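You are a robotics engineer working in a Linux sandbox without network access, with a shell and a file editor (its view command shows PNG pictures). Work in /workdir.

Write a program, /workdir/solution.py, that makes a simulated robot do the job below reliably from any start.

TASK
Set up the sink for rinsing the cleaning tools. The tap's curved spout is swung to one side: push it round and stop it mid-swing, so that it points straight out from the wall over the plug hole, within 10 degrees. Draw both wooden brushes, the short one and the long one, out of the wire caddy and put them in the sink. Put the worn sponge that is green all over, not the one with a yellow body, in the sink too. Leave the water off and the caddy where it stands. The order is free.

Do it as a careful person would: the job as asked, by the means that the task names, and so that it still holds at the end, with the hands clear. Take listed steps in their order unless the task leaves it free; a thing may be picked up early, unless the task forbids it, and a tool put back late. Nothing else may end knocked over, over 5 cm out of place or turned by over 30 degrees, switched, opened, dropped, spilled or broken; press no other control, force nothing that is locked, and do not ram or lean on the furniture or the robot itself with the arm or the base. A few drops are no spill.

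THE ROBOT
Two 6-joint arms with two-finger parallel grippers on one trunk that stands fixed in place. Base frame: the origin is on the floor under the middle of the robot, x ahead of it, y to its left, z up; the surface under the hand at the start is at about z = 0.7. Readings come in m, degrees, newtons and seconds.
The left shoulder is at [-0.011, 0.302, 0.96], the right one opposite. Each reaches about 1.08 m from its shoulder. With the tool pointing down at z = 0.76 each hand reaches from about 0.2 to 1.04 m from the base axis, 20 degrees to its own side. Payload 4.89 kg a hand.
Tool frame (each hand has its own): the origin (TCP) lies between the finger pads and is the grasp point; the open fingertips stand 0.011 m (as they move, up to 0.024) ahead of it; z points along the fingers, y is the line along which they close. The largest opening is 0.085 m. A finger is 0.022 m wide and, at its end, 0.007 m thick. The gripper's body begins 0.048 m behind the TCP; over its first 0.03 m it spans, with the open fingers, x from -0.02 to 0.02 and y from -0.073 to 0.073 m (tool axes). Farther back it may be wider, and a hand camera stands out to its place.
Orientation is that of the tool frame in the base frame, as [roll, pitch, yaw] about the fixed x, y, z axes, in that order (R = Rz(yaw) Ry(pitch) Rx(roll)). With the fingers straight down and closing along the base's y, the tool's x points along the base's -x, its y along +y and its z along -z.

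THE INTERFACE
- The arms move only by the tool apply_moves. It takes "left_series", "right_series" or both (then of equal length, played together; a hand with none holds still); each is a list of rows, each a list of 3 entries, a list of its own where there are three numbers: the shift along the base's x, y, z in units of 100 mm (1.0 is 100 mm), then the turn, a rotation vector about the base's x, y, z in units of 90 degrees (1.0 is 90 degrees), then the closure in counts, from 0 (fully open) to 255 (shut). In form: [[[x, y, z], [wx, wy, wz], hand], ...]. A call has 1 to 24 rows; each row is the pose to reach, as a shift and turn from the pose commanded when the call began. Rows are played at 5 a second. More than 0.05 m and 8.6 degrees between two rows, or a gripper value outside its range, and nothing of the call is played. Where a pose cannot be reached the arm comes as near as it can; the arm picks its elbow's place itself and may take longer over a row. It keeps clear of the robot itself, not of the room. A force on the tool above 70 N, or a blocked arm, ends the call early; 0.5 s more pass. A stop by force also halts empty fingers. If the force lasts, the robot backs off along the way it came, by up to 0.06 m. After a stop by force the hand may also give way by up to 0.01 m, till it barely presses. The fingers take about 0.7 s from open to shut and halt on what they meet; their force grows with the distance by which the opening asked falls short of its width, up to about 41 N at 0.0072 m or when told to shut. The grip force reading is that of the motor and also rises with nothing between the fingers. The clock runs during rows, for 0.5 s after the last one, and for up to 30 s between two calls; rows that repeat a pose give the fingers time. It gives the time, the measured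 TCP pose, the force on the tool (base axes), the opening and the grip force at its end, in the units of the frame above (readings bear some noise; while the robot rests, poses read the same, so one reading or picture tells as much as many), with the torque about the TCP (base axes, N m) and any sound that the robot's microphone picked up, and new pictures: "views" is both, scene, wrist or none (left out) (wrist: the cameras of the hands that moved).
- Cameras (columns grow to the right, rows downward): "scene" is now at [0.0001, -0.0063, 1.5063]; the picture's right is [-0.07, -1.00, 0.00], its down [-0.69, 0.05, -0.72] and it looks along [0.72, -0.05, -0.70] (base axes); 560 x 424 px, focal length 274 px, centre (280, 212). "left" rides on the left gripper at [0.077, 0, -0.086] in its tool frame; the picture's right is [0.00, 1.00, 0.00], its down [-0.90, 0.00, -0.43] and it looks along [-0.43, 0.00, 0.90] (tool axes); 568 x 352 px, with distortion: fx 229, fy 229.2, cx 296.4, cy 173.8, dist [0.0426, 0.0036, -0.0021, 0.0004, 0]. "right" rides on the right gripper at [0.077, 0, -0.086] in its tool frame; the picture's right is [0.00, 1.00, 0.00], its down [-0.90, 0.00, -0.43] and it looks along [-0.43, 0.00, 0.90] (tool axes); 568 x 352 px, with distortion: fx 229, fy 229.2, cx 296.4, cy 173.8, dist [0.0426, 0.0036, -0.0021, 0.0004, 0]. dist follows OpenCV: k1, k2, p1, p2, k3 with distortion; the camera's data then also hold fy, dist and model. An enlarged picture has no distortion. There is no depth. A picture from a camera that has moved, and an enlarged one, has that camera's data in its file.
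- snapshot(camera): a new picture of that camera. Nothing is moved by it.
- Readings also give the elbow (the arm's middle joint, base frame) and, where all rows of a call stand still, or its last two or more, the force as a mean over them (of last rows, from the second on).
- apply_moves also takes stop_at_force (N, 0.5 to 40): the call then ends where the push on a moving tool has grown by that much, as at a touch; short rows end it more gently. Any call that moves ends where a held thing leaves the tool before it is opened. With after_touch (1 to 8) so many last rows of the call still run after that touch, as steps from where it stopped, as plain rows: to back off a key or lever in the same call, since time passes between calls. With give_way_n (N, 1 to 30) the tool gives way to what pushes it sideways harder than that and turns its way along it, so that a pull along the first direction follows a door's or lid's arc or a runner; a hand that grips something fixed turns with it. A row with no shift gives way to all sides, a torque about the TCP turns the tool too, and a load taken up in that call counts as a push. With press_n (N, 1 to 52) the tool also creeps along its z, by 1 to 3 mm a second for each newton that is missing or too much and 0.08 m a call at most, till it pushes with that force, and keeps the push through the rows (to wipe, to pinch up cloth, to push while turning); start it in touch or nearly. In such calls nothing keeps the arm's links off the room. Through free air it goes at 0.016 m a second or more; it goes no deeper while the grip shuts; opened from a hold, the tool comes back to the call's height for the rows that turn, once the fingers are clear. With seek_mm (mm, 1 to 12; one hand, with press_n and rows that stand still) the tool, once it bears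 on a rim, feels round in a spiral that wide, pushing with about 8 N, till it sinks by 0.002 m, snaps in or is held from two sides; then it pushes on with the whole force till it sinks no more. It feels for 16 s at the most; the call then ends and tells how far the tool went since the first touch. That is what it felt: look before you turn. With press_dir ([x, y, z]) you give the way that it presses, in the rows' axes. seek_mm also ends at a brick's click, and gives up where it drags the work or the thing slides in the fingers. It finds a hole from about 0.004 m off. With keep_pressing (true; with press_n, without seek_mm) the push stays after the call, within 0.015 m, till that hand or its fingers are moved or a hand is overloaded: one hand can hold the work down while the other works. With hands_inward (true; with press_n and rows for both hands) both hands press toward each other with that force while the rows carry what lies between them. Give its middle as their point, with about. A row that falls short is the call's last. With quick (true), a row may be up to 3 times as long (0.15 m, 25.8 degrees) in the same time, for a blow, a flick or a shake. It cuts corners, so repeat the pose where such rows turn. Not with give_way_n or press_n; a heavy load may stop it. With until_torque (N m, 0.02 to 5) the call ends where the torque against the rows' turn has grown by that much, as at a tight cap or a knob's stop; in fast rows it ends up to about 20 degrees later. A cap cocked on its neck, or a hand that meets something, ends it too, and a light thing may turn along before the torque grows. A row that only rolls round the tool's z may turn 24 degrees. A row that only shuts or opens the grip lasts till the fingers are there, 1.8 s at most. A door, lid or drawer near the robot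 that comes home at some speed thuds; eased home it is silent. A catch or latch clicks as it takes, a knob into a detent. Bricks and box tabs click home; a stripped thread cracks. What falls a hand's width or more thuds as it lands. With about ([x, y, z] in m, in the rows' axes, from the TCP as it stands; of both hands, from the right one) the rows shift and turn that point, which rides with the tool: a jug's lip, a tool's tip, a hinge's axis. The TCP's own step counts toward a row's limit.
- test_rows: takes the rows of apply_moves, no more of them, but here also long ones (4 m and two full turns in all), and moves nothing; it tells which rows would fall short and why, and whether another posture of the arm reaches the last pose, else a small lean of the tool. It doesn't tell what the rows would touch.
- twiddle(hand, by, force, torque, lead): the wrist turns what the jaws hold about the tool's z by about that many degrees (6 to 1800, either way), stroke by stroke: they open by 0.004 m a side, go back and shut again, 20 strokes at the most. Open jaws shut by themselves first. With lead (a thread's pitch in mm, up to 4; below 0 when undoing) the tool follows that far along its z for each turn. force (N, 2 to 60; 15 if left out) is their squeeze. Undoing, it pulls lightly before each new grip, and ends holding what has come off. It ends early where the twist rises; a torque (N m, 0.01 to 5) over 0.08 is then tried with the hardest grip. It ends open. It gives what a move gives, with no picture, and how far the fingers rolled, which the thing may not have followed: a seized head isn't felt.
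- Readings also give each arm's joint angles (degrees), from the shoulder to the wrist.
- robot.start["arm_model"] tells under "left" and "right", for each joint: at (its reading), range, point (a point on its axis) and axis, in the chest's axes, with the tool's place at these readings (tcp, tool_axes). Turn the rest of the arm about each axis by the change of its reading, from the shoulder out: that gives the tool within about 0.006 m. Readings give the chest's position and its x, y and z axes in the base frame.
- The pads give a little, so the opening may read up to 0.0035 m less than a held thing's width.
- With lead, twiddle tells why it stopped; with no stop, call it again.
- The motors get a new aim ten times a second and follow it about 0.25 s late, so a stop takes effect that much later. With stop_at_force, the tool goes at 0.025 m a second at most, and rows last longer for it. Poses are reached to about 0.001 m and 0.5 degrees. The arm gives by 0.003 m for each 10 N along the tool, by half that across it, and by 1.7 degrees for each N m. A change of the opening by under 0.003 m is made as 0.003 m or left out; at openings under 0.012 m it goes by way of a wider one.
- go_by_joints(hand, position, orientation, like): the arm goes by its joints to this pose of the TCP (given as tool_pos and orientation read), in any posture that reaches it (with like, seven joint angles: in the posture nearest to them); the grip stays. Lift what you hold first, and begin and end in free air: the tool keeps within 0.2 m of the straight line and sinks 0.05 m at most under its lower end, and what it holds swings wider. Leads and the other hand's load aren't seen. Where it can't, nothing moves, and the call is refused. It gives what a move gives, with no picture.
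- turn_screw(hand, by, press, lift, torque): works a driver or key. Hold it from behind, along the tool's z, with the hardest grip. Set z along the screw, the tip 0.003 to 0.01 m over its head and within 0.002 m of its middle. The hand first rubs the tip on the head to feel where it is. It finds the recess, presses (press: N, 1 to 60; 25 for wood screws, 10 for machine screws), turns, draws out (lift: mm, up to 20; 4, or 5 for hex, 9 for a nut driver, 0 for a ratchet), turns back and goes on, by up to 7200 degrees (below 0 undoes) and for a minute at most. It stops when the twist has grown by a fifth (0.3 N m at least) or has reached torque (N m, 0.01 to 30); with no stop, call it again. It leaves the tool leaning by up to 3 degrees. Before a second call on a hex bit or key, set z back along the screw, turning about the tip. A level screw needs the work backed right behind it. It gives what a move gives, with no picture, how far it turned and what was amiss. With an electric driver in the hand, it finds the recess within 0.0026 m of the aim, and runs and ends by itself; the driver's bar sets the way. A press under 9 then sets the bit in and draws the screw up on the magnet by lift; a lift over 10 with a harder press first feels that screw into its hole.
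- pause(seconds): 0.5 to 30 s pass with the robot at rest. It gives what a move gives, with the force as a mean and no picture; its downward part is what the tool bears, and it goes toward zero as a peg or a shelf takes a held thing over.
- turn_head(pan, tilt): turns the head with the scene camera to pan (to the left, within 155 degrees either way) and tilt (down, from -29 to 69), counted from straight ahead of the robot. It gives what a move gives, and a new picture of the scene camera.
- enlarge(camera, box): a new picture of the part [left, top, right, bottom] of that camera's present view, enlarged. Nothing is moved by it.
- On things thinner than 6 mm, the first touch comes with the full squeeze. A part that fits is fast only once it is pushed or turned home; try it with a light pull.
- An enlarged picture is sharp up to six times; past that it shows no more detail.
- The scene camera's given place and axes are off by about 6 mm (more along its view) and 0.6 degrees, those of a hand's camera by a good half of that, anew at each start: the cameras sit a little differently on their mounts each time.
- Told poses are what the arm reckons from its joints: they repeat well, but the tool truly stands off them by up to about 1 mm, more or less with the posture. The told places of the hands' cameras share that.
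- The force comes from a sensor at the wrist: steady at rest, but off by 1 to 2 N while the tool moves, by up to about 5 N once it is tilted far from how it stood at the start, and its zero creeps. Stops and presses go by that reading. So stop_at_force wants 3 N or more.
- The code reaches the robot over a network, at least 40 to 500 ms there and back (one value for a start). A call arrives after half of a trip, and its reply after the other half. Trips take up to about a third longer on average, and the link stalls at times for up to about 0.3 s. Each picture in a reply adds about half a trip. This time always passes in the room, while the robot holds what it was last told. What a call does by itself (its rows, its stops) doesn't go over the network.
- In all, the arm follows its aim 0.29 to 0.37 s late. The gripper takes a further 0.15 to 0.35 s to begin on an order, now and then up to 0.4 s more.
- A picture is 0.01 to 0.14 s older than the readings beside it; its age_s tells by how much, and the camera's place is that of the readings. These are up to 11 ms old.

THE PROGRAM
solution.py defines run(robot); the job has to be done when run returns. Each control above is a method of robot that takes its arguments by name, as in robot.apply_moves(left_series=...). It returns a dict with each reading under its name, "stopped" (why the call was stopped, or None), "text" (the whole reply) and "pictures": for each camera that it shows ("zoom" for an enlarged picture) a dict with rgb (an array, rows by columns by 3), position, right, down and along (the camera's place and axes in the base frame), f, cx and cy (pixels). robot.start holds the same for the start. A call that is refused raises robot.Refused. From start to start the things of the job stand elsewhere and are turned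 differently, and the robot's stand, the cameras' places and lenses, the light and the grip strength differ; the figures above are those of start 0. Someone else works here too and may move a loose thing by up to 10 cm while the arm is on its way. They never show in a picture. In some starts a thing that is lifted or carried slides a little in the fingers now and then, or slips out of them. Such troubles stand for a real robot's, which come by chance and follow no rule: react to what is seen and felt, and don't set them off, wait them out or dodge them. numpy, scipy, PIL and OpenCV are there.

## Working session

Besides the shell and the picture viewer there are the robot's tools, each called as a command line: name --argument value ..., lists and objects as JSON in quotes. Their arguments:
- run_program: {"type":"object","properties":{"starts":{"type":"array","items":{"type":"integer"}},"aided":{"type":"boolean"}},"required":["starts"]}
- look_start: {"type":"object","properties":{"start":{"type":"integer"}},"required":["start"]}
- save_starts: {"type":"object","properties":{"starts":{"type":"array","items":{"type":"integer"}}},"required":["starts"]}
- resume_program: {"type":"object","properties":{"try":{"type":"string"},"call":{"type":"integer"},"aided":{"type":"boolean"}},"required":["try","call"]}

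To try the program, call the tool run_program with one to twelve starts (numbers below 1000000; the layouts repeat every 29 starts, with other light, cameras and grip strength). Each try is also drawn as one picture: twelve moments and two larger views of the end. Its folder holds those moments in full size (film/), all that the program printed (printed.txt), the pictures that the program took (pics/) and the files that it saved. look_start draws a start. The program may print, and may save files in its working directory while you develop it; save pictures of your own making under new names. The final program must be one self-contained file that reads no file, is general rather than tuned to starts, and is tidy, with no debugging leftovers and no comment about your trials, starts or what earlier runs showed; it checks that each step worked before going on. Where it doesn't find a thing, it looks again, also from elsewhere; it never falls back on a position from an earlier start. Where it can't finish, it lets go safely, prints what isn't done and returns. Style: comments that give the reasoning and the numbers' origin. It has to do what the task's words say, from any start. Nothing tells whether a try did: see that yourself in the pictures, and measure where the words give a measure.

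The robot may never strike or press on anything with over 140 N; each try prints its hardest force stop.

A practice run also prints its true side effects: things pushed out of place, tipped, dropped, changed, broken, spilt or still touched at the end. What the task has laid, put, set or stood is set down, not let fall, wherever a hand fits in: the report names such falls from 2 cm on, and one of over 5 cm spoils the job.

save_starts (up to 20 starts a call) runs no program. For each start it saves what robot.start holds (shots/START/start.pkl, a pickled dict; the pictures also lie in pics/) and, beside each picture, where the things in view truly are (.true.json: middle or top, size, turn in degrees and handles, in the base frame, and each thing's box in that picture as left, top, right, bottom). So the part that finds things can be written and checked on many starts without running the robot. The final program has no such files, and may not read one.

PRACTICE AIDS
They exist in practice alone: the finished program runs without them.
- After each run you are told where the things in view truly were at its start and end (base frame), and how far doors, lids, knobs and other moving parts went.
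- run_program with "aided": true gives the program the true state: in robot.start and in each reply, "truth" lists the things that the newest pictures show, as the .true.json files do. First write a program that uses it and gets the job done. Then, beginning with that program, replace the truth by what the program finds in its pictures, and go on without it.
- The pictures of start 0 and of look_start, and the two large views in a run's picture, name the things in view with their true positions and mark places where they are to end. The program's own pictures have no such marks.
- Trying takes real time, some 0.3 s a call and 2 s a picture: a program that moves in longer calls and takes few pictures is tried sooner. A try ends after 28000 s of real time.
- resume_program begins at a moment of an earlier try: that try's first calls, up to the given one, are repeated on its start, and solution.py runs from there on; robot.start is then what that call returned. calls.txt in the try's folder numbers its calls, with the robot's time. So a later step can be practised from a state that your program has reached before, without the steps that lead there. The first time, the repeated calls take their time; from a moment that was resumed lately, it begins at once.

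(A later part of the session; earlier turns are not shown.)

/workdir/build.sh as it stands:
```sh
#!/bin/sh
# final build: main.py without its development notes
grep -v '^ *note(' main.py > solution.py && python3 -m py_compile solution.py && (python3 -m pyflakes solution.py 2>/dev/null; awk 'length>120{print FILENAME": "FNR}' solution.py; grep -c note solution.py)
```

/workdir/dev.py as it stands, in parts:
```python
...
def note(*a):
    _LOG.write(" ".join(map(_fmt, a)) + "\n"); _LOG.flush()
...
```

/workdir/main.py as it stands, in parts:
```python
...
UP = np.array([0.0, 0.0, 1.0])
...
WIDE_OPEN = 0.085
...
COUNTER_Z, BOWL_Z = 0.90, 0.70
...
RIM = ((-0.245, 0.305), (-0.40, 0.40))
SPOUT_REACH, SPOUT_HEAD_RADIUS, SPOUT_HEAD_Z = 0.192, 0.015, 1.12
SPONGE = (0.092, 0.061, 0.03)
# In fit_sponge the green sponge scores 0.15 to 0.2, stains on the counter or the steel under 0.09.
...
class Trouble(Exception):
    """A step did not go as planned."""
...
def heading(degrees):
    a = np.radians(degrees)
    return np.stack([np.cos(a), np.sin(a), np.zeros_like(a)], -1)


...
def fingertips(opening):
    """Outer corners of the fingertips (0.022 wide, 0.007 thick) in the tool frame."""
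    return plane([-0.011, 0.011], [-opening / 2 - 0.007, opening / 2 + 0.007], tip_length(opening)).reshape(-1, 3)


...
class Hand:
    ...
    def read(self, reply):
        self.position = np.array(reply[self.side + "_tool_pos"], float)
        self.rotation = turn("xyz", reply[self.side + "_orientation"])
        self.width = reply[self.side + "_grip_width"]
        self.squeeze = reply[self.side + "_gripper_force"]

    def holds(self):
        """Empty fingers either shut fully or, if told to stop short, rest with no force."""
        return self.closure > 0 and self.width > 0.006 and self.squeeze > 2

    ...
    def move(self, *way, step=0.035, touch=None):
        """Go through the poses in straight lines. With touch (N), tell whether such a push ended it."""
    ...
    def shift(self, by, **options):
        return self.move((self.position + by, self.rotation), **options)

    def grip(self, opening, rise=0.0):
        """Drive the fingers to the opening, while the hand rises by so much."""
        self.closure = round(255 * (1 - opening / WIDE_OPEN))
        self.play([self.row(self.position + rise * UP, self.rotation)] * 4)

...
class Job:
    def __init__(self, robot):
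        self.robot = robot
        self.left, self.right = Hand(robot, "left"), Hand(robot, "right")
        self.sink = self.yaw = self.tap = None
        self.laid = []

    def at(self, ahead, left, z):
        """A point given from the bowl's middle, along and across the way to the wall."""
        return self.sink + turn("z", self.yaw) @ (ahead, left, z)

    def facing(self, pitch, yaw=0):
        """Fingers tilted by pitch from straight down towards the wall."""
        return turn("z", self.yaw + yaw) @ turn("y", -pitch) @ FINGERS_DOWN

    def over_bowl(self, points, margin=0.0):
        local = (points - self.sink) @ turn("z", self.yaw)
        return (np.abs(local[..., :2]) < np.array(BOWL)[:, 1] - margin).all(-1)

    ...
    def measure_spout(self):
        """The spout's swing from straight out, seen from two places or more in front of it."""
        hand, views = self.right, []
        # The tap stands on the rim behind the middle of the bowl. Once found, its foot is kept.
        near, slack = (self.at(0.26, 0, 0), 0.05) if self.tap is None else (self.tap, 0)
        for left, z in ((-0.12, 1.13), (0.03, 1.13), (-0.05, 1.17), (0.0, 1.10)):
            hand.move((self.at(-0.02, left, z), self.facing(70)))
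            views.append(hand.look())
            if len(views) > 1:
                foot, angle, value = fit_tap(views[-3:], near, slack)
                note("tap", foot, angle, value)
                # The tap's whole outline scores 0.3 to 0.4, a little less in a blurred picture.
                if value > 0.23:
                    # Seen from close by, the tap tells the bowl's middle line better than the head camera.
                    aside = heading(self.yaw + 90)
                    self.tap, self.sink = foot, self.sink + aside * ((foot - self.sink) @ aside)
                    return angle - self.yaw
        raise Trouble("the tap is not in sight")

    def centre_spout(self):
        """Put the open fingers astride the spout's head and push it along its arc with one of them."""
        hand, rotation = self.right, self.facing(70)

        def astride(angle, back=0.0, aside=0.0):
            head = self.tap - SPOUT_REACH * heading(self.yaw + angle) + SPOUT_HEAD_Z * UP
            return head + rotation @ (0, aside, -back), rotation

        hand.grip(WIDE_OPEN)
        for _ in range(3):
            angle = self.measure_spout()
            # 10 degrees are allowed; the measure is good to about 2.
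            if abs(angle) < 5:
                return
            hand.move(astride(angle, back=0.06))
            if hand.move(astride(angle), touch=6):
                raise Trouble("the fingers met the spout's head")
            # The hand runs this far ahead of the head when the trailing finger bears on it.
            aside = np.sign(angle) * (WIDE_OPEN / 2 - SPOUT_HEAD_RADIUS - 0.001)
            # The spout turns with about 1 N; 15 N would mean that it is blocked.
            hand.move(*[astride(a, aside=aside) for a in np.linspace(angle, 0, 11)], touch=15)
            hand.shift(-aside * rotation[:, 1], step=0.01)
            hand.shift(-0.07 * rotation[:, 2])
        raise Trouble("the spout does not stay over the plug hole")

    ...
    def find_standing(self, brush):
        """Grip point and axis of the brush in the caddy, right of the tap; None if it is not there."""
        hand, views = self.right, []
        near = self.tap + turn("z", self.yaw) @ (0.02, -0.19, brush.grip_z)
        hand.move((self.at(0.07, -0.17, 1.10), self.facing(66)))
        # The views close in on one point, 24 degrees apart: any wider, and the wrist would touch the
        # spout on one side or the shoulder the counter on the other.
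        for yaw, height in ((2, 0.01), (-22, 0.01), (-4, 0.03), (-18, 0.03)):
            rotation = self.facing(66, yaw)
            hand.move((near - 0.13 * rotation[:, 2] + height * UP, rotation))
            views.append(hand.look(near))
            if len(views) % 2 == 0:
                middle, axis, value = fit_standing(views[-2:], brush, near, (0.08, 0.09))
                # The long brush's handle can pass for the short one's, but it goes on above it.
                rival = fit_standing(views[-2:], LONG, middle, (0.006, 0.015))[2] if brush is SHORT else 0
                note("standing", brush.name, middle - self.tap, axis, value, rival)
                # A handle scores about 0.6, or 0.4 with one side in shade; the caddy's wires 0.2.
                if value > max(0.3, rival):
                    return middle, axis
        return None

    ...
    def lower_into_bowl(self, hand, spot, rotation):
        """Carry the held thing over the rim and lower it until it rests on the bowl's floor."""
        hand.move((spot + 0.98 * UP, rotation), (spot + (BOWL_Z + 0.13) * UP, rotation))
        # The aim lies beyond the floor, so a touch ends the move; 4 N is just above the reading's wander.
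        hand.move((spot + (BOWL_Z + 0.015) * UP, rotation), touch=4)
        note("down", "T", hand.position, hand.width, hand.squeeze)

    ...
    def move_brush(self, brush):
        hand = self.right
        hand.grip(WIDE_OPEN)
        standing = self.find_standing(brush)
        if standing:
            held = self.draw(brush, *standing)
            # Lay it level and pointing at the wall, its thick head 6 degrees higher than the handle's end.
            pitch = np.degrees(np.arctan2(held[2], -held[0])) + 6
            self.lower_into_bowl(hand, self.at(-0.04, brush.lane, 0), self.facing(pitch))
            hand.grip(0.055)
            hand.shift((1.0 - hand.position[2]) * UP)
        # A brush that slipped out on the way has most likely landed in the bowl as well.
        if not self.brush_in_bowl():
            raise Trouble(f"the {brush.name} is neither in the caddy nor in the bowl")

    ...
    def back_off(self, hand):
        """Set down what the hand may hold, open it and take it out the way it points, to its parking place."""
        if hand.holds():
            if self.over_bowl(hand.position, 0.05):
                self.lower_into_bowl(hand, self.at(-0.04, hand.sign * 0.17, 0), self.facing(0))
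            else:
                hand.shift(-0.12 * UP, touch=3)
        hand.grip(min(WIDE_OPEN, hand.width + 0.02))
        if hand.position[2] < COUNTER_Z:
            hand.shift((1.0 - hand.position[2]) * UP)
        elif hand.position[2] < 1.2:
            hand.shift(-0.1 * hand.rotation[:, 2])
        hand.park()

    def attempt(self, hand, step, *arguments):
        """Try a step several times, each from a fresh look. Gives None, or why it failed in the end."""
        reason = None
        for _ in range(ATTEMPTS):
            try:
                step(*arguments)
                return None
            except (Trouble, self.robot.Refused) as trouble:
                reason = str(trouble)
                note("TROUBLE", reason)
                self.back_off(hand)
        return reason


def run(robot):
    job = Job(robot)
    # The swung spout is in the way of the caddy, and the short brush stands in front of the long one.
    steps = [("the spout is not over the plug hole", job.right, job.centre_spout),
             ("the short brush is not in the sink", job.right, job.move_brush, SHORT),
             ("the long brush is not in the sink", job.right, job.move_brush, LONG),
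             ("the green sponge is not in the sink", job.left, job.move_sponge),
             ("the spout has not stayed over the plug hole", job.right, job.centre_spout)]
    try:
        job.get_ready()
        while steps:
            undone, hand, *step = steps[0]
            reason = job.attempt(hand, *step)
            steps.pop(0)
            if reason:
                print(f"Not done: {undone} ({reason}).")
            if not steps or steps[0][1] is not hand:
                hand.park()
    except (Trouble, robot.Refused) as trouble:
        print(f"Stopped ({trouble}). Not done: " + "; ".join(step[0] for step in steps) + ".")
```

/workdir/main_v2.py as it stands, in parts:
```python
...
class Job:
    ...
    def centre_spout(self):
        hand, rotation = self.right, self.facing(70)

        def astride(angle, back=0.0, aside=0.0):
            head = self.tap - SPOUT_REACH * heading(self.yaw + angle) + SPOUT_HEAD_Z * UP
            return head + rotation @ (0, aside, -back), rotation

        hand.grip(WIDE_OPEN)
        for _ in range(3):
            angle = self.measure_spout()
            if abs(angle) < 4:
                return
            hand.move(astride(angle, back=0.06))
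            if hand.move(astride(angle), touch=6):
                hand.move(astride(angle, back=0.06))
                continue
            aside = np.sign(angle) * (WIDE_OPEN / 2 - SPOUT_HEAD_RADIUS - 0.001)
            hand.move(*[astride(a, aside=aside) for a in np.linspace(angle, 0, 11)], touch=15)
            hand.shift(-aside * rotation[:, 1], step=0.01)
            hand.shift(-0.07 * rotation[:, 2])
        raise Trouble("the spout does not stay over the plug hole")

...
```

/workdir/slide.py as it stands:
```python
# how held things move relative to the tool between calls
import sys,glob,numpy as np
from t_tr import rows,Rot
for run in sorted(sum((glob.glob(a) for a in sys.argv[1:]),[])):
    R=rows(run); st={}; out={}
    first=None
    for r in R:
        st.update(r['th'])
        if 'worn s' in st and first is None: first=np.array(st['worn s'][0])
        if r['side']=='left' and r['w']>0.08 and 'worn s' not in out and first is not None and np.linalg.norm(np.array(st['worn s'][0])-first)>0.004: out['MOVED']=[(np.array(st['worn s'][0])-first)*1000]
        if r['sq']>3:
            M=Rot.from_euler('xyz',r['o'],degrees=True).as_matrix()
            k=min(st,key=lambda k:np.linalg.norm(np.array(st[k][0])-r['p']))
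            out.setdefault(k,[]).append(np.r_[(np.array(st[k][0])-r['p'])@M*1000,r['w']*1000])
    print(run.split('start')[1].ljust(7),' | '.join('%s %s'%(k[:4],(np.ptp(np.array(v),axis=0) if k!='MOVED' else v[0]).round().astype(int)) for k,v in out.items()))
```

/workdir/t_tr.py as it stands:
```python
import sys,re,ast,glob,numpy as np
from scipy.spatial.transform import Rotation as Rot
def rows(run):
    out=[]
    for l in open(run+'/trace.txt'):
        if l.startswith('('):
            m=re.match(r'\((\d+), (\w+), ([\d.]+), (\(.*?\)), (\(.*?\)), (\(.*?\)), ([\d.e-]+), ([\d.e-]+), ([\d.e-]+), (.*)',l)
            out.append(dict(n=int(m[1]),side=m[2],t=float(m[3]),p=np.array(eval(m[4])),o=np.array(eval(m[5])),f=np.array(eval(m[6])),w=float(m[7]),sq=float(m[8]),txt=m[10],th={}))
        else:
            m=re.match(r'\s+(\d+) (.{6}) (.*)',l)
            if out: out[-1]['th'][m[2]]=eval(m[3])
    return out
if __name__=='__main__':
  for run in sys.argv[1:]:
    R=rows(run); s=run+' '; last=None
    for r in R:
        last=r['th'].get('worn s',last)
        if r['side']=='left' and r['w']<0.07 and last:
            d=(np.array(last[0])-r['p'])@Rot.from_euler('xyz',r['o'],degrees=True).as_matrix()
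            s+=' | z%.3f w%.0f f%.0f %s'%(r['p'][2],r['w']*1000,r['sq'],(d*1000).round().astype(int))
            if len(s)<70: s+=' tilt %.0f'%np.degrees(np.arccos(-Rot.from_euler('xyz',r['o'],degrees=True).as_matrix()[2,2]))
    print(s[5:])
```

```bash
cd /workdir && python3 - <<'E'
s=open('main.py').read()
def rep(a,b):
    global s
    assert s.count(a)==1,(s.count(a),a)
    s=s.replace(a,b)
rep("SPOUT_REACH, SPOUT_HEAD_RADIUS, SPOUT_HEAD_Z = 0.192, 0.015, 1.12\n",
"""# The tap stands on the rim, this far behind the bowl's middle; its spout ends in a hanging head.
TAP_BEHIND = 0.257
SPOUT_REACH, SPOUT_HEAD_RADIUS, SPOUT_HEAD_Z = 0.192, 0.015, 1.12
""")
rep("""        # The tap stands on the rim behind the middle of the bowl. Once found, its foot is kept.
        near, slack = (self.at(0.26, 0, 0), 0.05) if self.tap is None else (self.tap, 0)
""","""        # The head camera places the tap within about 0.03. Once it is found, its foot is kept.
        near, slack = self.at(TAP_BEHIND, 0, 0), 0.05 if self.tap is None else 0
""")
rep("""                    # Seen from close by, the tap tells the bowl's middle line better than the head camera.
                    aside = heading(self.yaw + 90)
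                    self.tap, self.sink = foot, self.sink + aside * ((foot - self.sink) @ aside)
""","""                    # Seen from close by, the tap places the bowl better than the head camera does.
                    self.tap, self.sink = foot, foot - TAP_BEHIND * heading(self.yaw)
""")
rep("""            if abs(angle) < 5:
                return
""","""            if abs(angle) < 4:
                self.spout_centred = True
                return
""")
rep("""        self.sink = self.yaw = self.tap = None
""","""        self.sink = self.yaw = self.tap = None
        self.spout_centred = False
""")
rep("""        hand.move((self.at(0.07, -0.17, 1.10), self.facing(66)))
""","""        # Sideways first and then ahead: a slanting way would hook the spout's head with a finger.
        hand.move(*[(self.at(ahead, -0.17, 1.10), self.facing(66)) for ahead in (-0.03, 0.07)])
""")
rep("""        hand = self.right
        hand.grip(WIDE_OPEN)
        standing = self.find_standing(brush)
""","""        hand = self.right
        if not self.spout_centred:
            self.centre_spout()
        hand.grip(WIDE_OPEN)
        standing = self.find_standing(brush)
""")
rep("""        if hand.holds():
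            if self.over_bowl(hand.position, 0.05):""","""        # Whatever went wrong may have swung the spout back in front of the caddy.
        self.spout_centred = False
        if hand.holds():
            if self.over_bowl(hand.position, 0.05):""")
rep("""        # The aim lies beyond the floor, so a touch ends the move; 4 N is just above the reading's wander.
        hand.move((spot + (BOWL_Z + 0.015) * UP, rotation), touch=4)
""","""        # 4 N is just above the wander of the force reading. The bare fingertips may meet the steel
        # first, so the last stretch, from 0.008 above it to 0.004 beyond, goes at 0.005 a second.
        floor = BOWL_Z - (fingertips(hand.width) @ rotation[2]).min()
        if not hand.move((spot + (floor + 0.008) * UP, rotation), touch=4):
            hand.shift(-0.012 * UP, step=0.001, touch=4)
""")
open('main.py','w').write(s)
E
./build.sh; cat main.py dev.py > solution.py; grep -n "def centre_spout" -A 26 main.py | head -5; grep -h "^sink" runs/01[1236]_*/log.txt | wc -l
```

```text
0
511:    def centre_spout(self):
512-        """Put the open fingers astride the spout's head and push it along its arc with one of them."""
513-        hand, rotation = self.right, self.facing(70)
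514-
515-        def astride(angle, back=0.0, aside=0.0):
40
```

run_program --starts '[204,209,301,302,303,304]' --aided true

```text
start 204: the program ran to its end; ended at 183 s after 95 calls; force stops 0; side effects: none; picture: runs/017_start204/film.png
truly, at the start (base frame, m): tap spout middle [0.708, -0.257, 1.193], turned to 50.0 degrees (shut 0.0, open 55.0); wooden dish brush middle [0.81, -0.36, 1.03], turned 146.0 degrees; sink bowl top [0.513, -0.185, 0.7], turned -90.0 degrees; coconut fibre pot brush middle [0.762, -0.365, 1.004], turned 130.0 degrees; worn stained sponge middle [0.398, 0.29, 0.916]; tap lever middle [0.782, -0.27, 1.033], turned to 0.0 degrees (shut 0.0, open 18.0); soap pump middle [0.791, -0.474, 1.051], slid to -0.0 (shut 0.0, open 0.011); tap heat hub middle [0.77, -0.245, 0.997], turned to -0.0 degrees (shut 0.0, open 70.0); pump collar middle [0.798, -0.474, 0.985], turned -91.0 degrees; clip jaw middle [0.723, -0.434, 0.924], turned to -0.0 degrees (shut -20.0, open 24.0)
truly, at the end (base frame, m): tap spout middle [0.673, -0.182, 1.193], turned to -0.0 degrees (shut 0.0, open 55.0); wooden dish brush middle [0.466, -0.305, 0.721], turned -180.0 degrees; sink bowl top [0.513, -0.185, 0.7], turned -90.0 degrees; coconut fibre pot brush middle [0.487, -0.401, 0.732], turned 53.0 degrees; worn stained sponge middle [0.479, -0.024, 0.716]; dish cloth middle [0.383, 0.472, 0.912], its own corners [[0.352, 0.511, 0.901], [0.326, 0.42, 0.901], [0.456, 0.4, 0.901], [0.478, 0.605, 0.904]], 32% lying open; tap lever middle [0.782, -0.27, 1.033], turned to 0.0 degrees (shut 0.0, open 18.0); tap heat hub middle [0.77, -0.245, 0.997], turned to -0.0 degrees (shut 0.0, open 70.0); soap pump middle [0.791, -0.474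, 1.051], slid to -0.0 (shut 0.0, open 0.011)
truly, parts that move: tap spout turns from 0 (shut) to 55 (open) degrees: 50 at the start, -0 to 50 on the way, -0 at the end; tap lever turns from 0 (shut) to 18 (open) degrees: 0 at the start, 0 to 0 on the way, 0 at the end; soap pump slides from 0 (shut) to 11 (open) mm: -0 at the start, -0 to -0 on the way, -0 at the end; tap heat hub turns from 0 (shut) to 70 (open) degrees: -0 at the start, -0 to -0 on the way, -0 at the end; clip jaw turns from -20 (shut) to 24 (open) degrees: -0 at the start, -0 to -0 on the way, -0 at the end; right sink cupboard door turns from 0 (shut) to 108 (open) degrees: 0 at the start, 0 to 0 on the way, 0 at the end; dishwasher program dial turns from 0 (shut) to 240 (open) degrees: 0 at the start, 0 to 0 on the way, 0 at the end; left sink cupboard door turns from 0 (shut) to 108 (open) degrees: 0 at the start, 0 to 0 on the way, 0 at the end

start 209: the program ran to its end; ended at 178 s after 99 calls; force stops 0; side effects: none; picture: runs/017_start209/film.png
truly, at the start (base frame, m): tap spout middle [0.708, -0.207, 1.193], turned to 50.0 degrees (shut 0.0, open 55.0); wooden dish brush middle [0.81, -0.31, 1.03], turned 146.0 degrees; sink bowl top [0.513, -0.135, 0.7], turned -90.0 degrees; coconut fibre pot brush middle [0.762, -0.315, 1.004], turned 130.0 degrees; worn stained sponge middle [0.323, 0.334, 0.916]
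truly, at the end (base frame, m): tap spout middle [0.673, -0.133, 1.193], turned to 0.4 degrees (shut 0.0, open 55.0); wooden dish brush middle [0.464, -0.26, 0.721], turned 179.0 degrees; sink bowl top [0.513, -0.135, 0.7], turned -90.0 degrees; coconut fibre pot brush middle [0.488, -0.354, 0.732], turned 54.0 degrees; worn stained sponge middle [0.469, 0.023, 0.716]; dish cloth middle [0.383, 0.522, 0.912], its own corners [[0.352, 0.561, 0.901], [0.326, 0.47, 0.901], [0.456, 0.45, 0.901], [0.478, 0.655, 0.904]], 32% lying open; soap pump middle [0.791, -0.424, 1.051], slid to -0.0 (shut 0.0, open 0.011); tap lever middle [0.782, -0.22, 1.033], turned to 0.0 degrees (shut 0.0, open 18.0); pump collar middle [0.798, -0.424, 0.985], turned -91.0 degrees; tap heat hub middle [0.77, -0.195, 0.997], turned to -0.0 degrees (shut 0.0, open 70.0); clip jaw middle [0.723, -0.384, 0.924], turned to -0.0 degrees (shut -20.0, open 24.0)
truly, parts that move: tap spout turns from 0 (shut) to 55 (open) degrees: 50 at the start, 0.4 to 50 on the way, 0.4 at the end; soap pump slides from 0 (shut) to 11 (open) mm: -0 at the start, -0 to -0 on the way, -0 at the end; tap lever turns from 0 (shut) to 18 (open) degrees: 0 at the start, 0 to 0 on the way, 0 at the end; tap heat hub turns from 0 (shut) to 70 (open) degrees: -0 at the start, -0 to -0 on the way, -0 at the end; clip jaw turns from -20 (shut) to 24 (open) degrees: -0 at the start, -0 to -0 on the way, -0 at the end; right sink cupboard door turns from 0 (shut) to 108 (open) degrees: 0 at the start, 0 to 0 on the way, 0 at the end; dishwasher program dial turns from 0 (shut) to 240 (open) degrees: 0 at the start, 0 to 0 on the way, 0 at the end; left sink cupboard door turns from 0 (shut) to 108 (open) degrees: 0 at the start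, 0 to 0 on the way, 0 at the end

start 301: the program ran to its end; ended at 180 s after 96 calls; force stops 0; side effects: none; picture: runs/017_start301/film.png
truly, at the start (base frame, m): tap spout middle [0.708, -0.157, 1.193], turned to 50.0 degrees (shut 0.0, open 55.0); wooden dish brush middle [0.81, -0.26, 1.03], turned 146.0 degrees; sink bowl top [0.513, -0.085, 0.7], turned -90.0 degrees; coconut fibre pot brush middle [0.762, -0.265, 1.004], turned 130.0 degrees; worn stained sponge middle [0.587, 0.4, 0.916]
truly, at the end (base frame, m): tap spout middle [0.673, -0.083, 1.193], turned to 0.1 degrees (shut 0.0, open 55.0); wooden dish brush middle [0.465, -0.204, 0.721], turned -179.0 degrees; sink bowl top [0.513, -0.085, 0.7], turned -90.0 degrees; coconut fibre pot brush middle [0.484, -0.303, 0.732], turned 54.0 degrees; worn stained sponge middle [0.476, 0.08, 0.716]; soap pump middle [0.791, -0.373, 1.051], slid to -0.0 (shut 0.0, open 0.011); pump collar middle [0.798, -0.374, 0.985], turned -91.0 degrees; tap lever middle [0.782, -0.17, 1.033], turned to 0.0 degrees (shut 0.0, open 18.0); clip jaw middle [0.722, -0.334, 0.924], turned to -0.0 degrees (shut -20.0, open 24.0); dish cloth middle [0.383, 0.572, 0.912], its own corners [[0.352, 0.611, 0.901], [0.326, 0.52, 0.901], [0.456, 0.5, 0.901], [0.478, 0.705, 0.904]], 32% lying open
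truly, parts that move: tap spout turns from 0 (shut) to 55 (open) degrees: 50 at the start, 0.1 to 50 on the way, 0.1 at the end; soap pump slides from 0 (shut) to 11 (open) mm: -0 at the start, -0 to -0 on the way, -0 at the end; tap lever turns from 0 (shut) to 18 (open) degrees: 0 at the start, 0 to 0 on the way, 0 at the end; tap heat hub turns from 0 (shut) to 70 (open) degrees: -0 at the start, -0 to -0 on the way, -0 at the end; clip jaw turns from -20 (shut) to 24 (open) degrees: -0 at the start, -0 to -0 on the way, -0 at the end; right sink cupboard door turns from 0 (shut) to 108 (open) degrees: 0 at the start, 0 to 0 on the way, 0 at the end; dishwasher wall switch turns from -10 (shut) to 10 (open) degrees: 10 at the start, 10 to 10 on the way, 10 at the end; left sink cupboard door turns from 0 (shut) to 108 (open) degrees: 0 at the start, 0 to 0 on the way, 0 at the end

start 302: the program ran to its end; ended at 183 s after 96 calls; force stops 0; side effects: none; picture: runs/017_start302/film.png
truly, at the start (base frame, m): tap spout middle [0.708, -0.157, 1.193], turned to 50.0 degrees (shut 0.0, open 55.0); wooden dish brush middle [0.81, -0.26, 1.03], turned 146.0 degrees; sink bowl top [0.513, -0.085, 0.7], turned -90.0 degrees; coconut fibre pot brush middle [0.762, -0.265, 1.004], turned 130.0 degrees; worn stained sponge middle [0.299, 0.414, 0.916]
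truly, at the end (base frame, m): tap spout middle [0.673, -0.082, 1.193], turned to -0.3 degrees (shut 0.0, open 55.0); wooden dish brush middle [0.467, -0.21, 0.721], turned 177.0 degrees; sink bowl top [0.513, -0.085, 0.7], turned -90.0 degrees; coconut fibre pot brush middle [0.486, -0.299, 0.732], turned 48.0 degrees; worn stained sponge middle [0.475, 0.078, 0.716]; soap pump middle [0.79, -0.373, 1.051], slid to -0.0 (shut 0.0, open 0.011); pump collar middle [0.797, -0.374, 0.985], turned -90.0 degrees; tap lever middle [0.782, -0.17, 1.033], turned to 0.0 degrees (shut 0.0, open 18.0); dish cloth middle [0.383, 0.572, 0.912], its own corners [[0.352, 0.611, 0.901], [0.326, 0.52, 0.901], [0.456, 0.5, 0.901], [0.478, 0.705, 0.904]], 32% lying open
truly, parts that move: tap spout turns from 0 (shut) to 55 (open) degrees: 50 at the start, -0.3 to 50 on the way, -0.3 at the end; soap pump slides from 0 (shut) to 11 (open) mm: -0 at the start, -0 to -0 on the way, -0 at the end; tap lever turns from 0 (shut) to 18 (open) degrees: 0 at the start, 0 to 0 on the way, 0 at the end; tap heat hub turns from 0 (shut) to 70 (open) degrees: -0 at the start, -0 to -0 on the way, -0 at the end; clip jaw turns from -20 (shut) to 24 (open) degrees: -0 at the start, -0 to -0 on the way, -0 at the end; right sink cupboard door turns from 0 (shut) to 108 (open) degrees: 0 at the start, 0 to 0 on the way, 0 at the end; dishwasher program dial turns from 0 (shut) to 240 (open) degrees: 0 at the start, 0 to 0 on the way, 0 at the end; left sink cupboard door turns from 0 (shut) to 108 (open) degrees: 0 at the start, 0 to 0 on the way, 0 at the end

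start 303: the program ran to its end; ended at 208 s after 95 calls; force stops 0; side effects: none; picture: runs/017_start303/film.png
truly, at the start (base frame, m): tap spout middle [0.708, -0.207, 1.193], turned to 50.0 degrees (shut 0.0, open 55.0); wooden dish brush middle [0.81, -0.31, 1.03], turned 146.0 degrees; sink bowl top [0.513, -0.135, 0.7], turned -90.0 degrees; coconut fibre pot brush middle [0.762, -0.315, 1.004], turned 130.0 degrees; worn stained sponge middle [0.329, 0.318, 0.916]
truly, at the end (base frame, m): tap spout middle [0.673, -0.133, 1.193], turned to 0.1 degrees (shut 0.0, open 55.0); wooden dish brush middle [0.469, -0.26, 0.721], turned 178.0 degrees; sink bowl top [0.513, -0.135, 0.7], turned -90.0 degrees; coconut fibre pot brush middle [0.49, -0.356, 0.732], turned 55.0 degrees; worn stained sponge middle [0.478, 0.027, 0.716]; dish cloth middle [0.383, 0.522, 0.912], its own corners [[0.352, 0.561, 0.901], [0.326, 0.47, 0.901], [0.456, 0.45, 0.901], [0.478, 0.655, 0.904]], 32% lying open; soap pump middle [0.791, -0.424, 1.051], slid to -0.0 (shut 0.0, open 0.011); tap lever middle [0.782, -0.22, 1.033], turned to 0.0 degrees (shut 0.0, open 18.0); pump collar middle [0.798, -0.424, 0.985], turned -91.0 degrees; tap heat hub middle [0.77, -0.195, 0.997], turned to -0.0 degrees (shut 0.0, open 70.0); clip jaw middle [0.722, -0.384, 0.924], turned to -0.0 degrees (shut -20.0, open 24.0)
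truly, parts that move: tap spout turns from 0 (shut) to 55 (open) degrees: 50 at the start, 0.1 to 50 on the way, 0.1 at the end; soap pump slides from 0 (shut) to 11 (open) mm: -0 at the start, -0 to -0 on the way, -0 at the end; tap lever turns from 0 (shut) to 18 (open) degrees: 0 at the start, 0 to 0 on the way, 0 at the end; tap heat hub turns from 0 (shut) to 70 (open) degrees: -0 at the start, -0 to -0 on the way, -0 at the end; clip jaw turns from -20 (shut) to 24 (open) degrees: -0 at the start, -0 to -0 on the way, -0 at the end; right sink cupboard door turns from 0 (shut) to 108 (open) degrees: 0 at the start, 0 to 0 on the way, 0 at the end; dishwasher program dial turns from 0 (shut) to 240 (open) degrees: 0 at the start, 0 to 0 on the way, 0 at the end; left sink cupboard door turns from 0 (shut) to 108 (open) degrees: 0 at the start, 0 to 0 on the way, 0 at the end

start 304: the program ran to its end; ended at 189 s after 96 calls; force stops 0; side effects: none; picture: runs/017_start304/film.png
truly, at the start (base frame, m): tap spout middle [0.708, -0.207, 1.193], turned to 50.0 degrees (shut 0.0, open 55.0); wooden dish brush middle [0.81, -0.31, 1.03], turned 146.0 degrees; sink bowl top [0.513, -0.135, 0.7], turned -90.0 degrees; coconut fibre pot brush middle [0.762, -0.315, 1.004], turned 130.0 degrees; worn stained sponge middle [0.297, 0.357, 0.916]
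truly, at the end (base frame, m): tap spout middle [0.673, -0.132, 1.193], turned to -0.4 degrees (shut 0.0, open 55.0); wooden dish brush middle [0.465, -0.256, 0.721], turned 179.0 degrees; sink bowl top [0.513, -0.135, 0.7], turned -90.0 degrees; coconut fibre pot brush middle [0.485, -0.352, 0.732], turned 57.0 degrees; worn stained sponge middle [0.474, 0.032, 0.716]; dish cloth middle [0.383, 0.522, 0.912], its own corners [[0.352, 0.561, 0.901], [0.326, 0.47, 0.901], [0.456, 0.45, 0.901], [0.478, 0.655, 0.904]], 32% lying open; soap pump middle [0.79, -0.423, 1.051], slid to -0.0 (shut 0.0, open 0.011); tap lever middle [0.782, -0.22, 1.033], turned to 0.0 degrees (shut 0.0, open 18.0); pump collar middle [0.797, -0.423, 0.985], turned -90.0 degrees; tap heat hub middle [0.77, -0.195, 0.997], turned to -0.0 degrees (shut 0.0, open 70.0); clip jaw middle [0.722, -0.385, 0.923], turned to -0.0 degrees (shut -20.0, open 24.0)
truly, parts that move: tap spout turns from 0 (shut) to 55 (open) degrees: 50 at the start, -0.4 to 50 on the way, -0.4 at the end; soap pump slides from 0 (shut) to 11 (open) mm: -0 at the start, -0 to -0 on the way, -0 at the end; tap lever turns from 0 (shut) to 18 (open) degrees: 0 at the start, 0 to 0 on the way, 0 at the end; tap heat hub turns from 0 (shut) to 70 (open) degrees: -0 at the start, -0 to -0 on the way, -0 at the end; clip jaw turns from -20 (shut) to 24 (open) degrees: -0 at the start, -0 to -0 on the way, -0 at the end; right sink cupboard door turns from 0 (shut) to 108 (open) degrees: 0 at the start, 0 to 0 on the way, 0 at the end; left sink cupboard door turns from 0 (shut) to 108 (open) degrees: 0 at the start, 0 to 0 on the way, 0 at the end
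```

```bash
cd /workdir && cp main.py main_v5.py; python3 summ.py 'runs/017_*' 'runs/016_start20[5-8]' 'runs/016_start21*'; python3 slide.py 'runs/017_*'; cat > odd.py <<'E'
# contact signs in calls that should be free: finger force while open, or wrist force jumps
import sys,glob,numpy as np
from t_tr import rows
for run in sorted(sum((glob.glob(a) for a in sys.argv[1:]),[])):
    R=rows(run); o=[]
    for r in R:
        if (r['w']>0.05 and r['sq']>0.6) or np.linalg.norm(r['f'])>11: o.append((r['n'],r['side'][0],r['p'].round(2).tolist(),r['f'].tolist(),r['w'],r['sq']))
    if o: print(run[5:],o[:3])
E
python3 odd.py 'runs/01[1237]_*' 'runs/016_start20[1-8]' 'runs/016_start21*' | cut -c1-330
```

```text
205     L0.47 L0.53 S0.17 T50/0.42 T0/0.35 st0.57/0.26 c0.65 dT0.727 ly0.24 st0.55/0 c0.52 dT0.727 ly0.25 sp0.17/0.08 g0.21 g0.20 g0.17 dT0.721 r0.17/0.11 in0.18 T0/0.34 
206     L0.44 L0.53 S0.19 T51/0.40 T0/0.31 st0.57/0.26 c0.65 dT0.727 ly0.23 st0.57/0 c0.59 dT0.725 ly0.25 sp0.18/0.07 g0.19 g0.19 g0.19 dT0.723 r0.16/0.11 in0.16 T0/0.30 
207     L0.45 L0.53 S0.18 T51/0.41 T0/0.34 st0.55/0.25 c0.63 dT0.726 ly0.24 st0.63/0 c0.61 dT0.726 ly0.25 sp0.18/0.08 g0.21 g0.21 g0.20 dT0.731 r0.18/0.11 in0.18 T0/0.33 
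208     L0.48 L0.52 S0.18 T50/0.38 T1/0.29 st0.55/0.25 c0.63 dT0.729 ly0.25 st0.53/0 c0.54 dT0.726 ly0.25 sp0.18/0.07 g0.20 g0.22 g0.20 dT0.724 r0.20/0.14 in0.18 T1/0.30 
210     L0.43 L0.49 S0.19 T51/0.41 T-0/0.34 st0.57/0.28 c0.67 dT0.726 ly0.24 st0.57/0 c0.57 dT0.726 ly0.25 sp0.13/0.07 g0.20 g0.19 g0.15 dT0.725 r0.17/0.11 in0.17 T-0/0.33 
211     L0.42 L0.53 S0.21 T50/0.40 T-1/0.33 st0.52/0.26 c0.63 dT0.726 ly0.24 st0.67/0 c0.65 dT0.726 ly0.25 sp0.17/0.06 g0.19 g0.20 g0.17 dT0.733 r0.18/0.11 in0.17 T-1/0.33 
212     L0.52 L0.52 S0.20 T50/0.38 T0/0.30 st0.62/0.27 c0.69 dT0.732 ly0.24 st0.57/0 c0.56 dT0.726 ly0.25 sp0.16/0.08 g0.20 g0.20 g0.19 dT0.732 r0.17/0.12 in0.18 T0/0.30 
204     L0.47 L0.53 S0.21 T50/0.42 T1/0.34 st0.60/0.31 c0.68 dT0.726 ly0.25 st0.61/0 c0.63 dT0.726 ly0.25 sp0.21 g0.20 g0.21 g0.20 dT0.732 r0.19/0.13 in0.18 T1/0.34 
209     L0.44 L0.52 S0.17 T51/0.41 T1/0.32 st0.63/0.28 c0.68 dT0.726 ly0.25 st0.62/0 c0.64 dT0.726 ly0.25 sp0.17 g0.21 g0.20 g0.19 g0.18 dT0.726 r0.19/0.13 in0.16 T1/0.32 
301     L0.42 L0.53 S0.19 T50/0.42 T0/0.34 st0.59/0.26 c0.72 dT0.726 ly0.25 st0.62/0 c0.63 dT0.726 ly0.25 sp0.18/0.09 g0.20 g0.21 g0.19 dT0.724 r0.20/0.15 in0.18 T0/0.33 
302     L0.42 L0.52 S0.18 T50/0.42 T0/0.35 st0.55/0.24 c0.62 dT0.726 ly0.23 st0.60/0 c0.61 dT0.727 ly0.25 sp0.19/0.06 g0.20 g0.21 g0.18 dT0.725 r0.17/0.13 in0.16 T0/0.35 
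303     L0.44 L0.52 S0.19 T50/0.41 T0/0.34 st0.53/0.21 c0.62 dT0.726 ly0.24 st0.62/0 c0.62 dT0.727 ly0.25 sp0.22/0.08 g0.20 g0.21 g0.20 dT0.732 r0.19/0.13 in0.18 T0/0.34 
304     L0.49 L0.53 S0.17 T52/0.40 T0/0.31 st0.62/0.26 c0.66 dT0.726 ly0.24 st0.60/0 c0.61 dT0.726 ly0.25 sp0.19/0.06 g0.20 g0.20 g0.16 dT0.724 r0.17/0.12 in0.19 T0/0.30 
204     coco [0 1 1 0] | wood [1 1 1 0] | worn [0 0 4 0]
209     coco [1 1 1 0] | wood [1 1 1 0] | worn [1 0 3 0]
301     coco [1 1 2 0] | wood [2 1 3 0] | worn [0 1 3 0]
302     coco [1 1 1 0] | wood [1 1 1 0] | worn [0 0 6 0]
303     coco [2 1 2 0] | wood [1 0 1 0] | worn [0 1 4 0]
304     coco [0 1 1 0] | wood [1 1 1 0] | worn [1 0 2 0]
012_start24 [(17, 'r', [0.58, -0.15, 1.12], [-1.0, -1.0, 0.1], 0.0851, 0.9)]
012_start25 [(17, 'r', [0.58, -0.1, 1.12], [2.1, 0.9, 0.3], 0.0852, 0.8)]
012_start28 [(17, 'r', [0.58, -0.16, 1.12], [-1.4, -1.4, -1.3], 0.0852, 0.9)]
012_start30020 [(17, 'r', [0.58, -0.06, 1.12], [-0.9, -2.1, -0.4], 0.0853, 0.8)]
012_start40531 [(17, 'r', [0.58, -0.1, 1.12], [-3.7, -2.8, -5.8], 0.0853, 0.8)]
013_start108 [(17, 'r', [0.63, -0.06, 1.12], [-0.2, 0.3, 0.5], 0.0851, 1.0)]
013_start109 [(17, 'r', [0.58, -0.11, 1.12], [-2.0, -0.2, -1.9], 0.0851, 1.1)]
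016_start203 [(17, 'r', [0.58, -0.11, 1.12], [0.1, -1.7, -0.5], 0.0852, 0.7)]
016_start206 [(17, 'r', [0.58, -0.1, 1.12], [-0.7, -1.7, -3.1], 0.0853, 0.8)]
016_start210 [(17, 'r', [0.58, -0.1, 1.12], [4.8, -0.7, -0.5], 0.0852, 0.7)]
017_start301 [(17, 'r', [0.58, -0.06, 1.12], [0.4, -0.9, -0.5], 0.0853, 0.8)]
017_start304 [(17, 'r', [0.58, -0.1, 1.12], [0.7, -2.1, -0.2], 0.0852, 0.8)]
```

```bash
cd /workdir && python3 - <<'E'
s=open('main.py').read()
def rep(a,b):
    global s
    assert s.count(a)==1,(s.count(a),a)
    s=s.replace(a,b)
rep("""            try:
                step(*arguments)
                return None
            except (Trouble, self.robot.Refused) as trouble:
                reason = str(trouble)
                note("TROUBLE", reason)
                self.back_off(hand)
        return reason
""","""            try:
                if reason:
                    self.back_off(hand)
                step(*arguments)
                return None
            except (Trouble, self.robot.Refused) as trouble:
                reason = str(trouble)
                note("TROUBLE", reason)
        self.back_off(hand)
        return reason
""")
open('main.py','w').write(s)
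E
cat > fault2.py <<'E'

# ---- induced faults (development only): head camera misses the sponge; spout swung back; sponge dropped in the bowl
_views, _find, _lower = Job.counter_views, Job.find_standing, Job.lower_into_bowl
def _cviews(self):
    for k, v in enumerate(_views(self)):
        if k >= 3: yield v
Job.counter_views = _cviews
DONE = []
def _ffind(self, brush):
    if not DONE:
        DONE.append(1); h, R = self.right, self.facing(70)
        sgn = 1 if self.sink[1] < -0.11 else -1
        pose = lambda a, back=0, aside=0: (self.tap - SPOUT_REACH * heading(self.yaw + a) + SPOUT_HEAD_Z * UP + R @ (0, aside, -back), R)
        h.move(pose(0, 0.06), pose(0)); end = 25 if sgn > 0 else -18
        h.move(*[pose(a, 0, -sgn * 0.026) for a in np.linspace(0, end, 6)]); h.move(pose(end))
        raise Trouble("induced")
    return _find(self, brush)
Job.find_standing = _ffind
def _flower(self, hand, spot, rotation):
    if hand is self.right and len(DONE) == 1:
        DONE.append(1); hand.move((spot + 0.98 * UP, rotation)); raise Trouble("induced while holding")
    if hand is self.left and len(DONE) == 2:
        DONE.append(1); raise Trouble("induced while holding")
    return _lower(self, hand, spot, rotation)
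Job.lower_into_bowl = _flower
E
cat main.py dev.py fault2.py > solution.py
```

```text
(no output)
```

run_program --starts '[210,302,110]' --aided true

```text
start 210: the program ran to its end; ended at 268 s after 159 calls; force stops 0; side effects: none; picture: runs/018_start210/film.png
truly, at the start (base frame, m): tap spout middle [0.708, -0.207, 1.193], turned to 50.0 degrees (shut 0.0, open 55.0); wooden dish brush middle [0.81, -0.31, 1.03], turned 146.0 degrees; sink bowl top [0.513, -0.135, 0.7], turned -90.0 degrees; coconut fibre pot brush middle [0.762, -0.315, 1.004], turned 130.0 degrees; worn stained sponge middle [0.701, 0.323, 0.916]
truly, at the end (base frame, m): tap spout middle [0.673, -0.131, 1.193], turned to -0.8 degrees (shut 0.0, open 55.0); wooden dish brush middle [0.467, -0.253, 0.721], turned 179.0 degrees; sink bowl top [0.513, -0.135, 0.7], turned -90.0 degrees; coconut fibre pot brush middle [0.49, -0.305, 0.732], turned 54.0 degrees; worn stained sponge middle [0.476, 0.032, 0.716]; dish cloth middle [0.383, 0.522, 0.912], its own corners [[0.352, 0.561, 0.901], [0.326, 0.47, 0.901], [0.456, 0.45, 0.901], [0.478, 0.655, 0.904]], 32% lying open; soap pump middle [0.791, -0.423, 1.051], slid to -0.0 (shut 0.0, open 0.011); tap lever middle [0.782, -0.22, 1.033], turned to 0.0 degrees (shut 0.0, open 18.0); pump collar middle [0.798, -0.424, 0.985], turned -91.0 degrees; tap heat hub middle [0.77, -0.195, 0.997], turned to -0.0 degrees (shut 0.0, open 70.0); clip jaw middle [0.723, -0.384, 0.924], turned to -0.0 degrees (shut -20.0, open 24.0)
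truly, parts that move: tap spout turns from 0 (shut) to 55 (open) degrees: 50 at the start, -0.9 to 50 on the way, -0.8 at the end; soap pump slides from 0 (shut) to 11 (open) mm: -0 at the start, -0 to -0 on the way, -0 at the end; tap lever turns from 0 (shut) to 18 (open) degrees: 0 at the start, 0 to 0 on the way, 0 at the end; tap heat hub turns from 0 (shut) to 70 (open) degrees: -0 at the start, -0 to -0 on the way, -0 at the end; clip jaw turns from -20 (shut) to 24 (open) degrees: -0 at the start, -0 to -0 on the way, -0 at the end; right sink cupboard door turns from 0 (shut) to 108 (open) degrees: 0 at the start, 0 to 0 on the way, 0 at the end; dishwasher wall switch turns from -10 (shut) to 10 (open) degrees: 10 at the start, 10 to 10 on the way, 10 at the end; left sink cupboard door turns from 0 (shut) to 108 (open) degrees: 0 at the start, 0 to 0 on the way, 0 at the end

start 302: the program ran to its end; ended at 277 s after 159 calls; force stops 0; side effects: none; picture: runs/018_start302/film.png
truly, at the start (base frame, m): tap spout middle [0.708, -0.157, 1.193], turned to 50.0 degrees (shut 0.0, open 55.0); wooden dish brush middle [0.81, -0.26, 1.03], turned 146.0 degrees; sink bowl top [0.513, -0.085, 0.7], turned -90.0 degrees; coconut fibre pot brush middle [0.762, -0.265, 1.004], turned 130.0 degrees; worn stained sponge middle [0.299, 0.414, 0.916]
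truly, at the end (base frame, m): tap spout middle [0.673, -0.081, 1.193], turned to -0.5 degrees (shut 0.0, open 55.0); wooden dish brush middle [0.467, -0.206, 0.721], turned 179.0 degrees; sink bowl top [0.513, -0.085, 0.7], turned -90.0 degrees; coconut fibre pot brush middle [0.494, -0.251, 0.732], turned 49.0 degrees; worn stained sponge middle [0.477, 0.08, 0.716]; soap pump middle [0.79, -0.374, 1.051], slid to -0.0 (shut 0.0, open 0.011); pump collar middle [0.797, -0.374, 0.985], turned -90.0 degrees; tap lever middle [0.782, -0.17, 1.033], turned to 0.0 degrees (shut 0.0, open 18.0); clip jaw middle [0.722, -0.335, 0.923], turned to -0.0 degrees (shut -20.0, open 24.0); dish cloth middle [0.383, 0.572, 0.912], its own corners [[0.352, 0.611, 0.901], [0.326, 0.52, 0.901], [0.456, 0.5, 0.901], [0.478, 0.705, 0.904]], 32% lying open
truly, parts that move: tap spout turns from 0 (shut) to 55 (open) degrees: 50 at the start, -18.3 to 50 on the way, -0.5 at the end; soap pump slides from 0 (shut) to 11 (open) mm: -0 at the start, -0 to -0 on the way, -0 at the end; tap lever turns from 0 (shut) to 18 (open) degrees: 0 at the start, 0 to 0 on the way, 0 at the end; tap heat hub turns from 0 (shut) to 70 (open) degrees: -0 at the start, -0 to -0 on the way, -0 at the end; clip jaw turns from -20 (shut) to 24 (open) degrees: -0 at the start, -0 to -0 on the way, -0 at the end; right sink cupboard door turns from 0 (shut) to 108 (open) degrees: 0 at the start, 0 to 0 on the way, 0 at the end; left sink cupboard door turns from 0 (shut) to 108 (open) degrees: 0 at the start, 0 to 0 on the way, 0 at the end

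start 110: the program ran to its end; ended at 329 s after 159 calls; force stops 0; side effects: none; picture: runs/018_start110/film.png
truly, at the start (base frame, m): tap spout middle [0.758, -0.157, 1.193], turned to 50.0 degrees (shut 0.0, open 55.0); wooden dish brush middle [0.86, -0.26, 1.03], turned 146.0 degrees; sink bowl top [0.563, -0.085, 0.7], turned -90.0 degrees; coconut fibre pot brush middle [0.812, -0.265, 1.004], turned 130.0 degrees; worn stained sponge middle [0.754, 0.363, 0.917]; tap lever middle [0.832, -0.17, 1.033], turned to 0.0 degrees (shut 0.0, open 18.0); soap pump middle [0.841, -0.374, 1.051], slid to -0.0 (shut 0.0, open 0.011); tap heat hub middle [0.82, -0.145, 0.997], turned to -0.0 degrees (shut 0.0, open 70.0); clip jaw middle [0.773, -0.334, 0.924], turned to -0.0 degrees (shut -20.0, open 24.0); pump collar middle [0.848, -0.374, 0.985], turned -91.0 degrees; wire hanging clip middle [0.797, -0.333, 0.935], turned -90.0 degrees
truly, at the end (base frame, m): tap spout middle [0.723, -0.082, 1.193], turned to -0.5 degrees (shut 0.0, open 55.0); wooden dish brush middle [0.517, -0.204, 0.721], turned 179.0 degrees; sink bowl top [0.563, -0.085, 0.7], turned -90.0 degrees; coconut fibre pot brush middle [0.539, -0.253, 0.732], turned 48.0 degrees; worn stained sponge middle [0.527, 0.078, 0.716]; dish cloth middle [0.433, 0.572, 0.912], its own corners [[0.402, 0.611, 0.901], [0.376, 0.52, 0.901], [0.506, 0.5, 0.901], [0.528, 0.705, 0.904]], 32% lying open
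truly, parts that move: tap spout turns from 0 (shut) to 55 (open) degrees: 50 at the start, -18 to 50 on the way, -0.5 at the end; tap lever turns from 0 (shut) to 18 (open) degrees: 0 at the start, 0 to 0 on the way, 0 at the end; soap pump slides from 0 (shut) to 11 (open) mm: -0 at the start, -0 to -0 on the way, -0 at the end; tap heat hub turns from 0 (shut) to 70 (open) degrees: -0 at the start, -0 to -0 on the way, -0 at the end; clip jaw turns from -20 (shut) to 24 (open) degrees: -0 at the start, -0 to -0 on the way, -0 at the end; right sink cupboard door turns from 0 (shut) to 108 (open) degrees: 0 at the start, 0 to 0 on the way, 0 at the end; dishwasher wall switch turns from -10 (shut) to 10 (open) degrees: 10 at the start, 10 to 10 on the way, 10 at the end; left sink cupboard door turns from 0 (shut) to 108 (open) degrees: 0 at the start, 0 to 0 on the way, 0 at the end
```

```bash
cd /workdir && cat build.sh && ./build.sh && wc -l solution.py && sed -n 1,330p solution.py
```

```text
#!/bin/sh
# final build: main.py without its development notes
grep -v '^ *note(' main.py > solution.py && python3 -m py_compile solution.py && (python3 -m pyflakes solution.py 2>/dev/null; awk 'length>120{print FILENAME": "FNR}' solution.py; grep -c note solution.py)
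0
```

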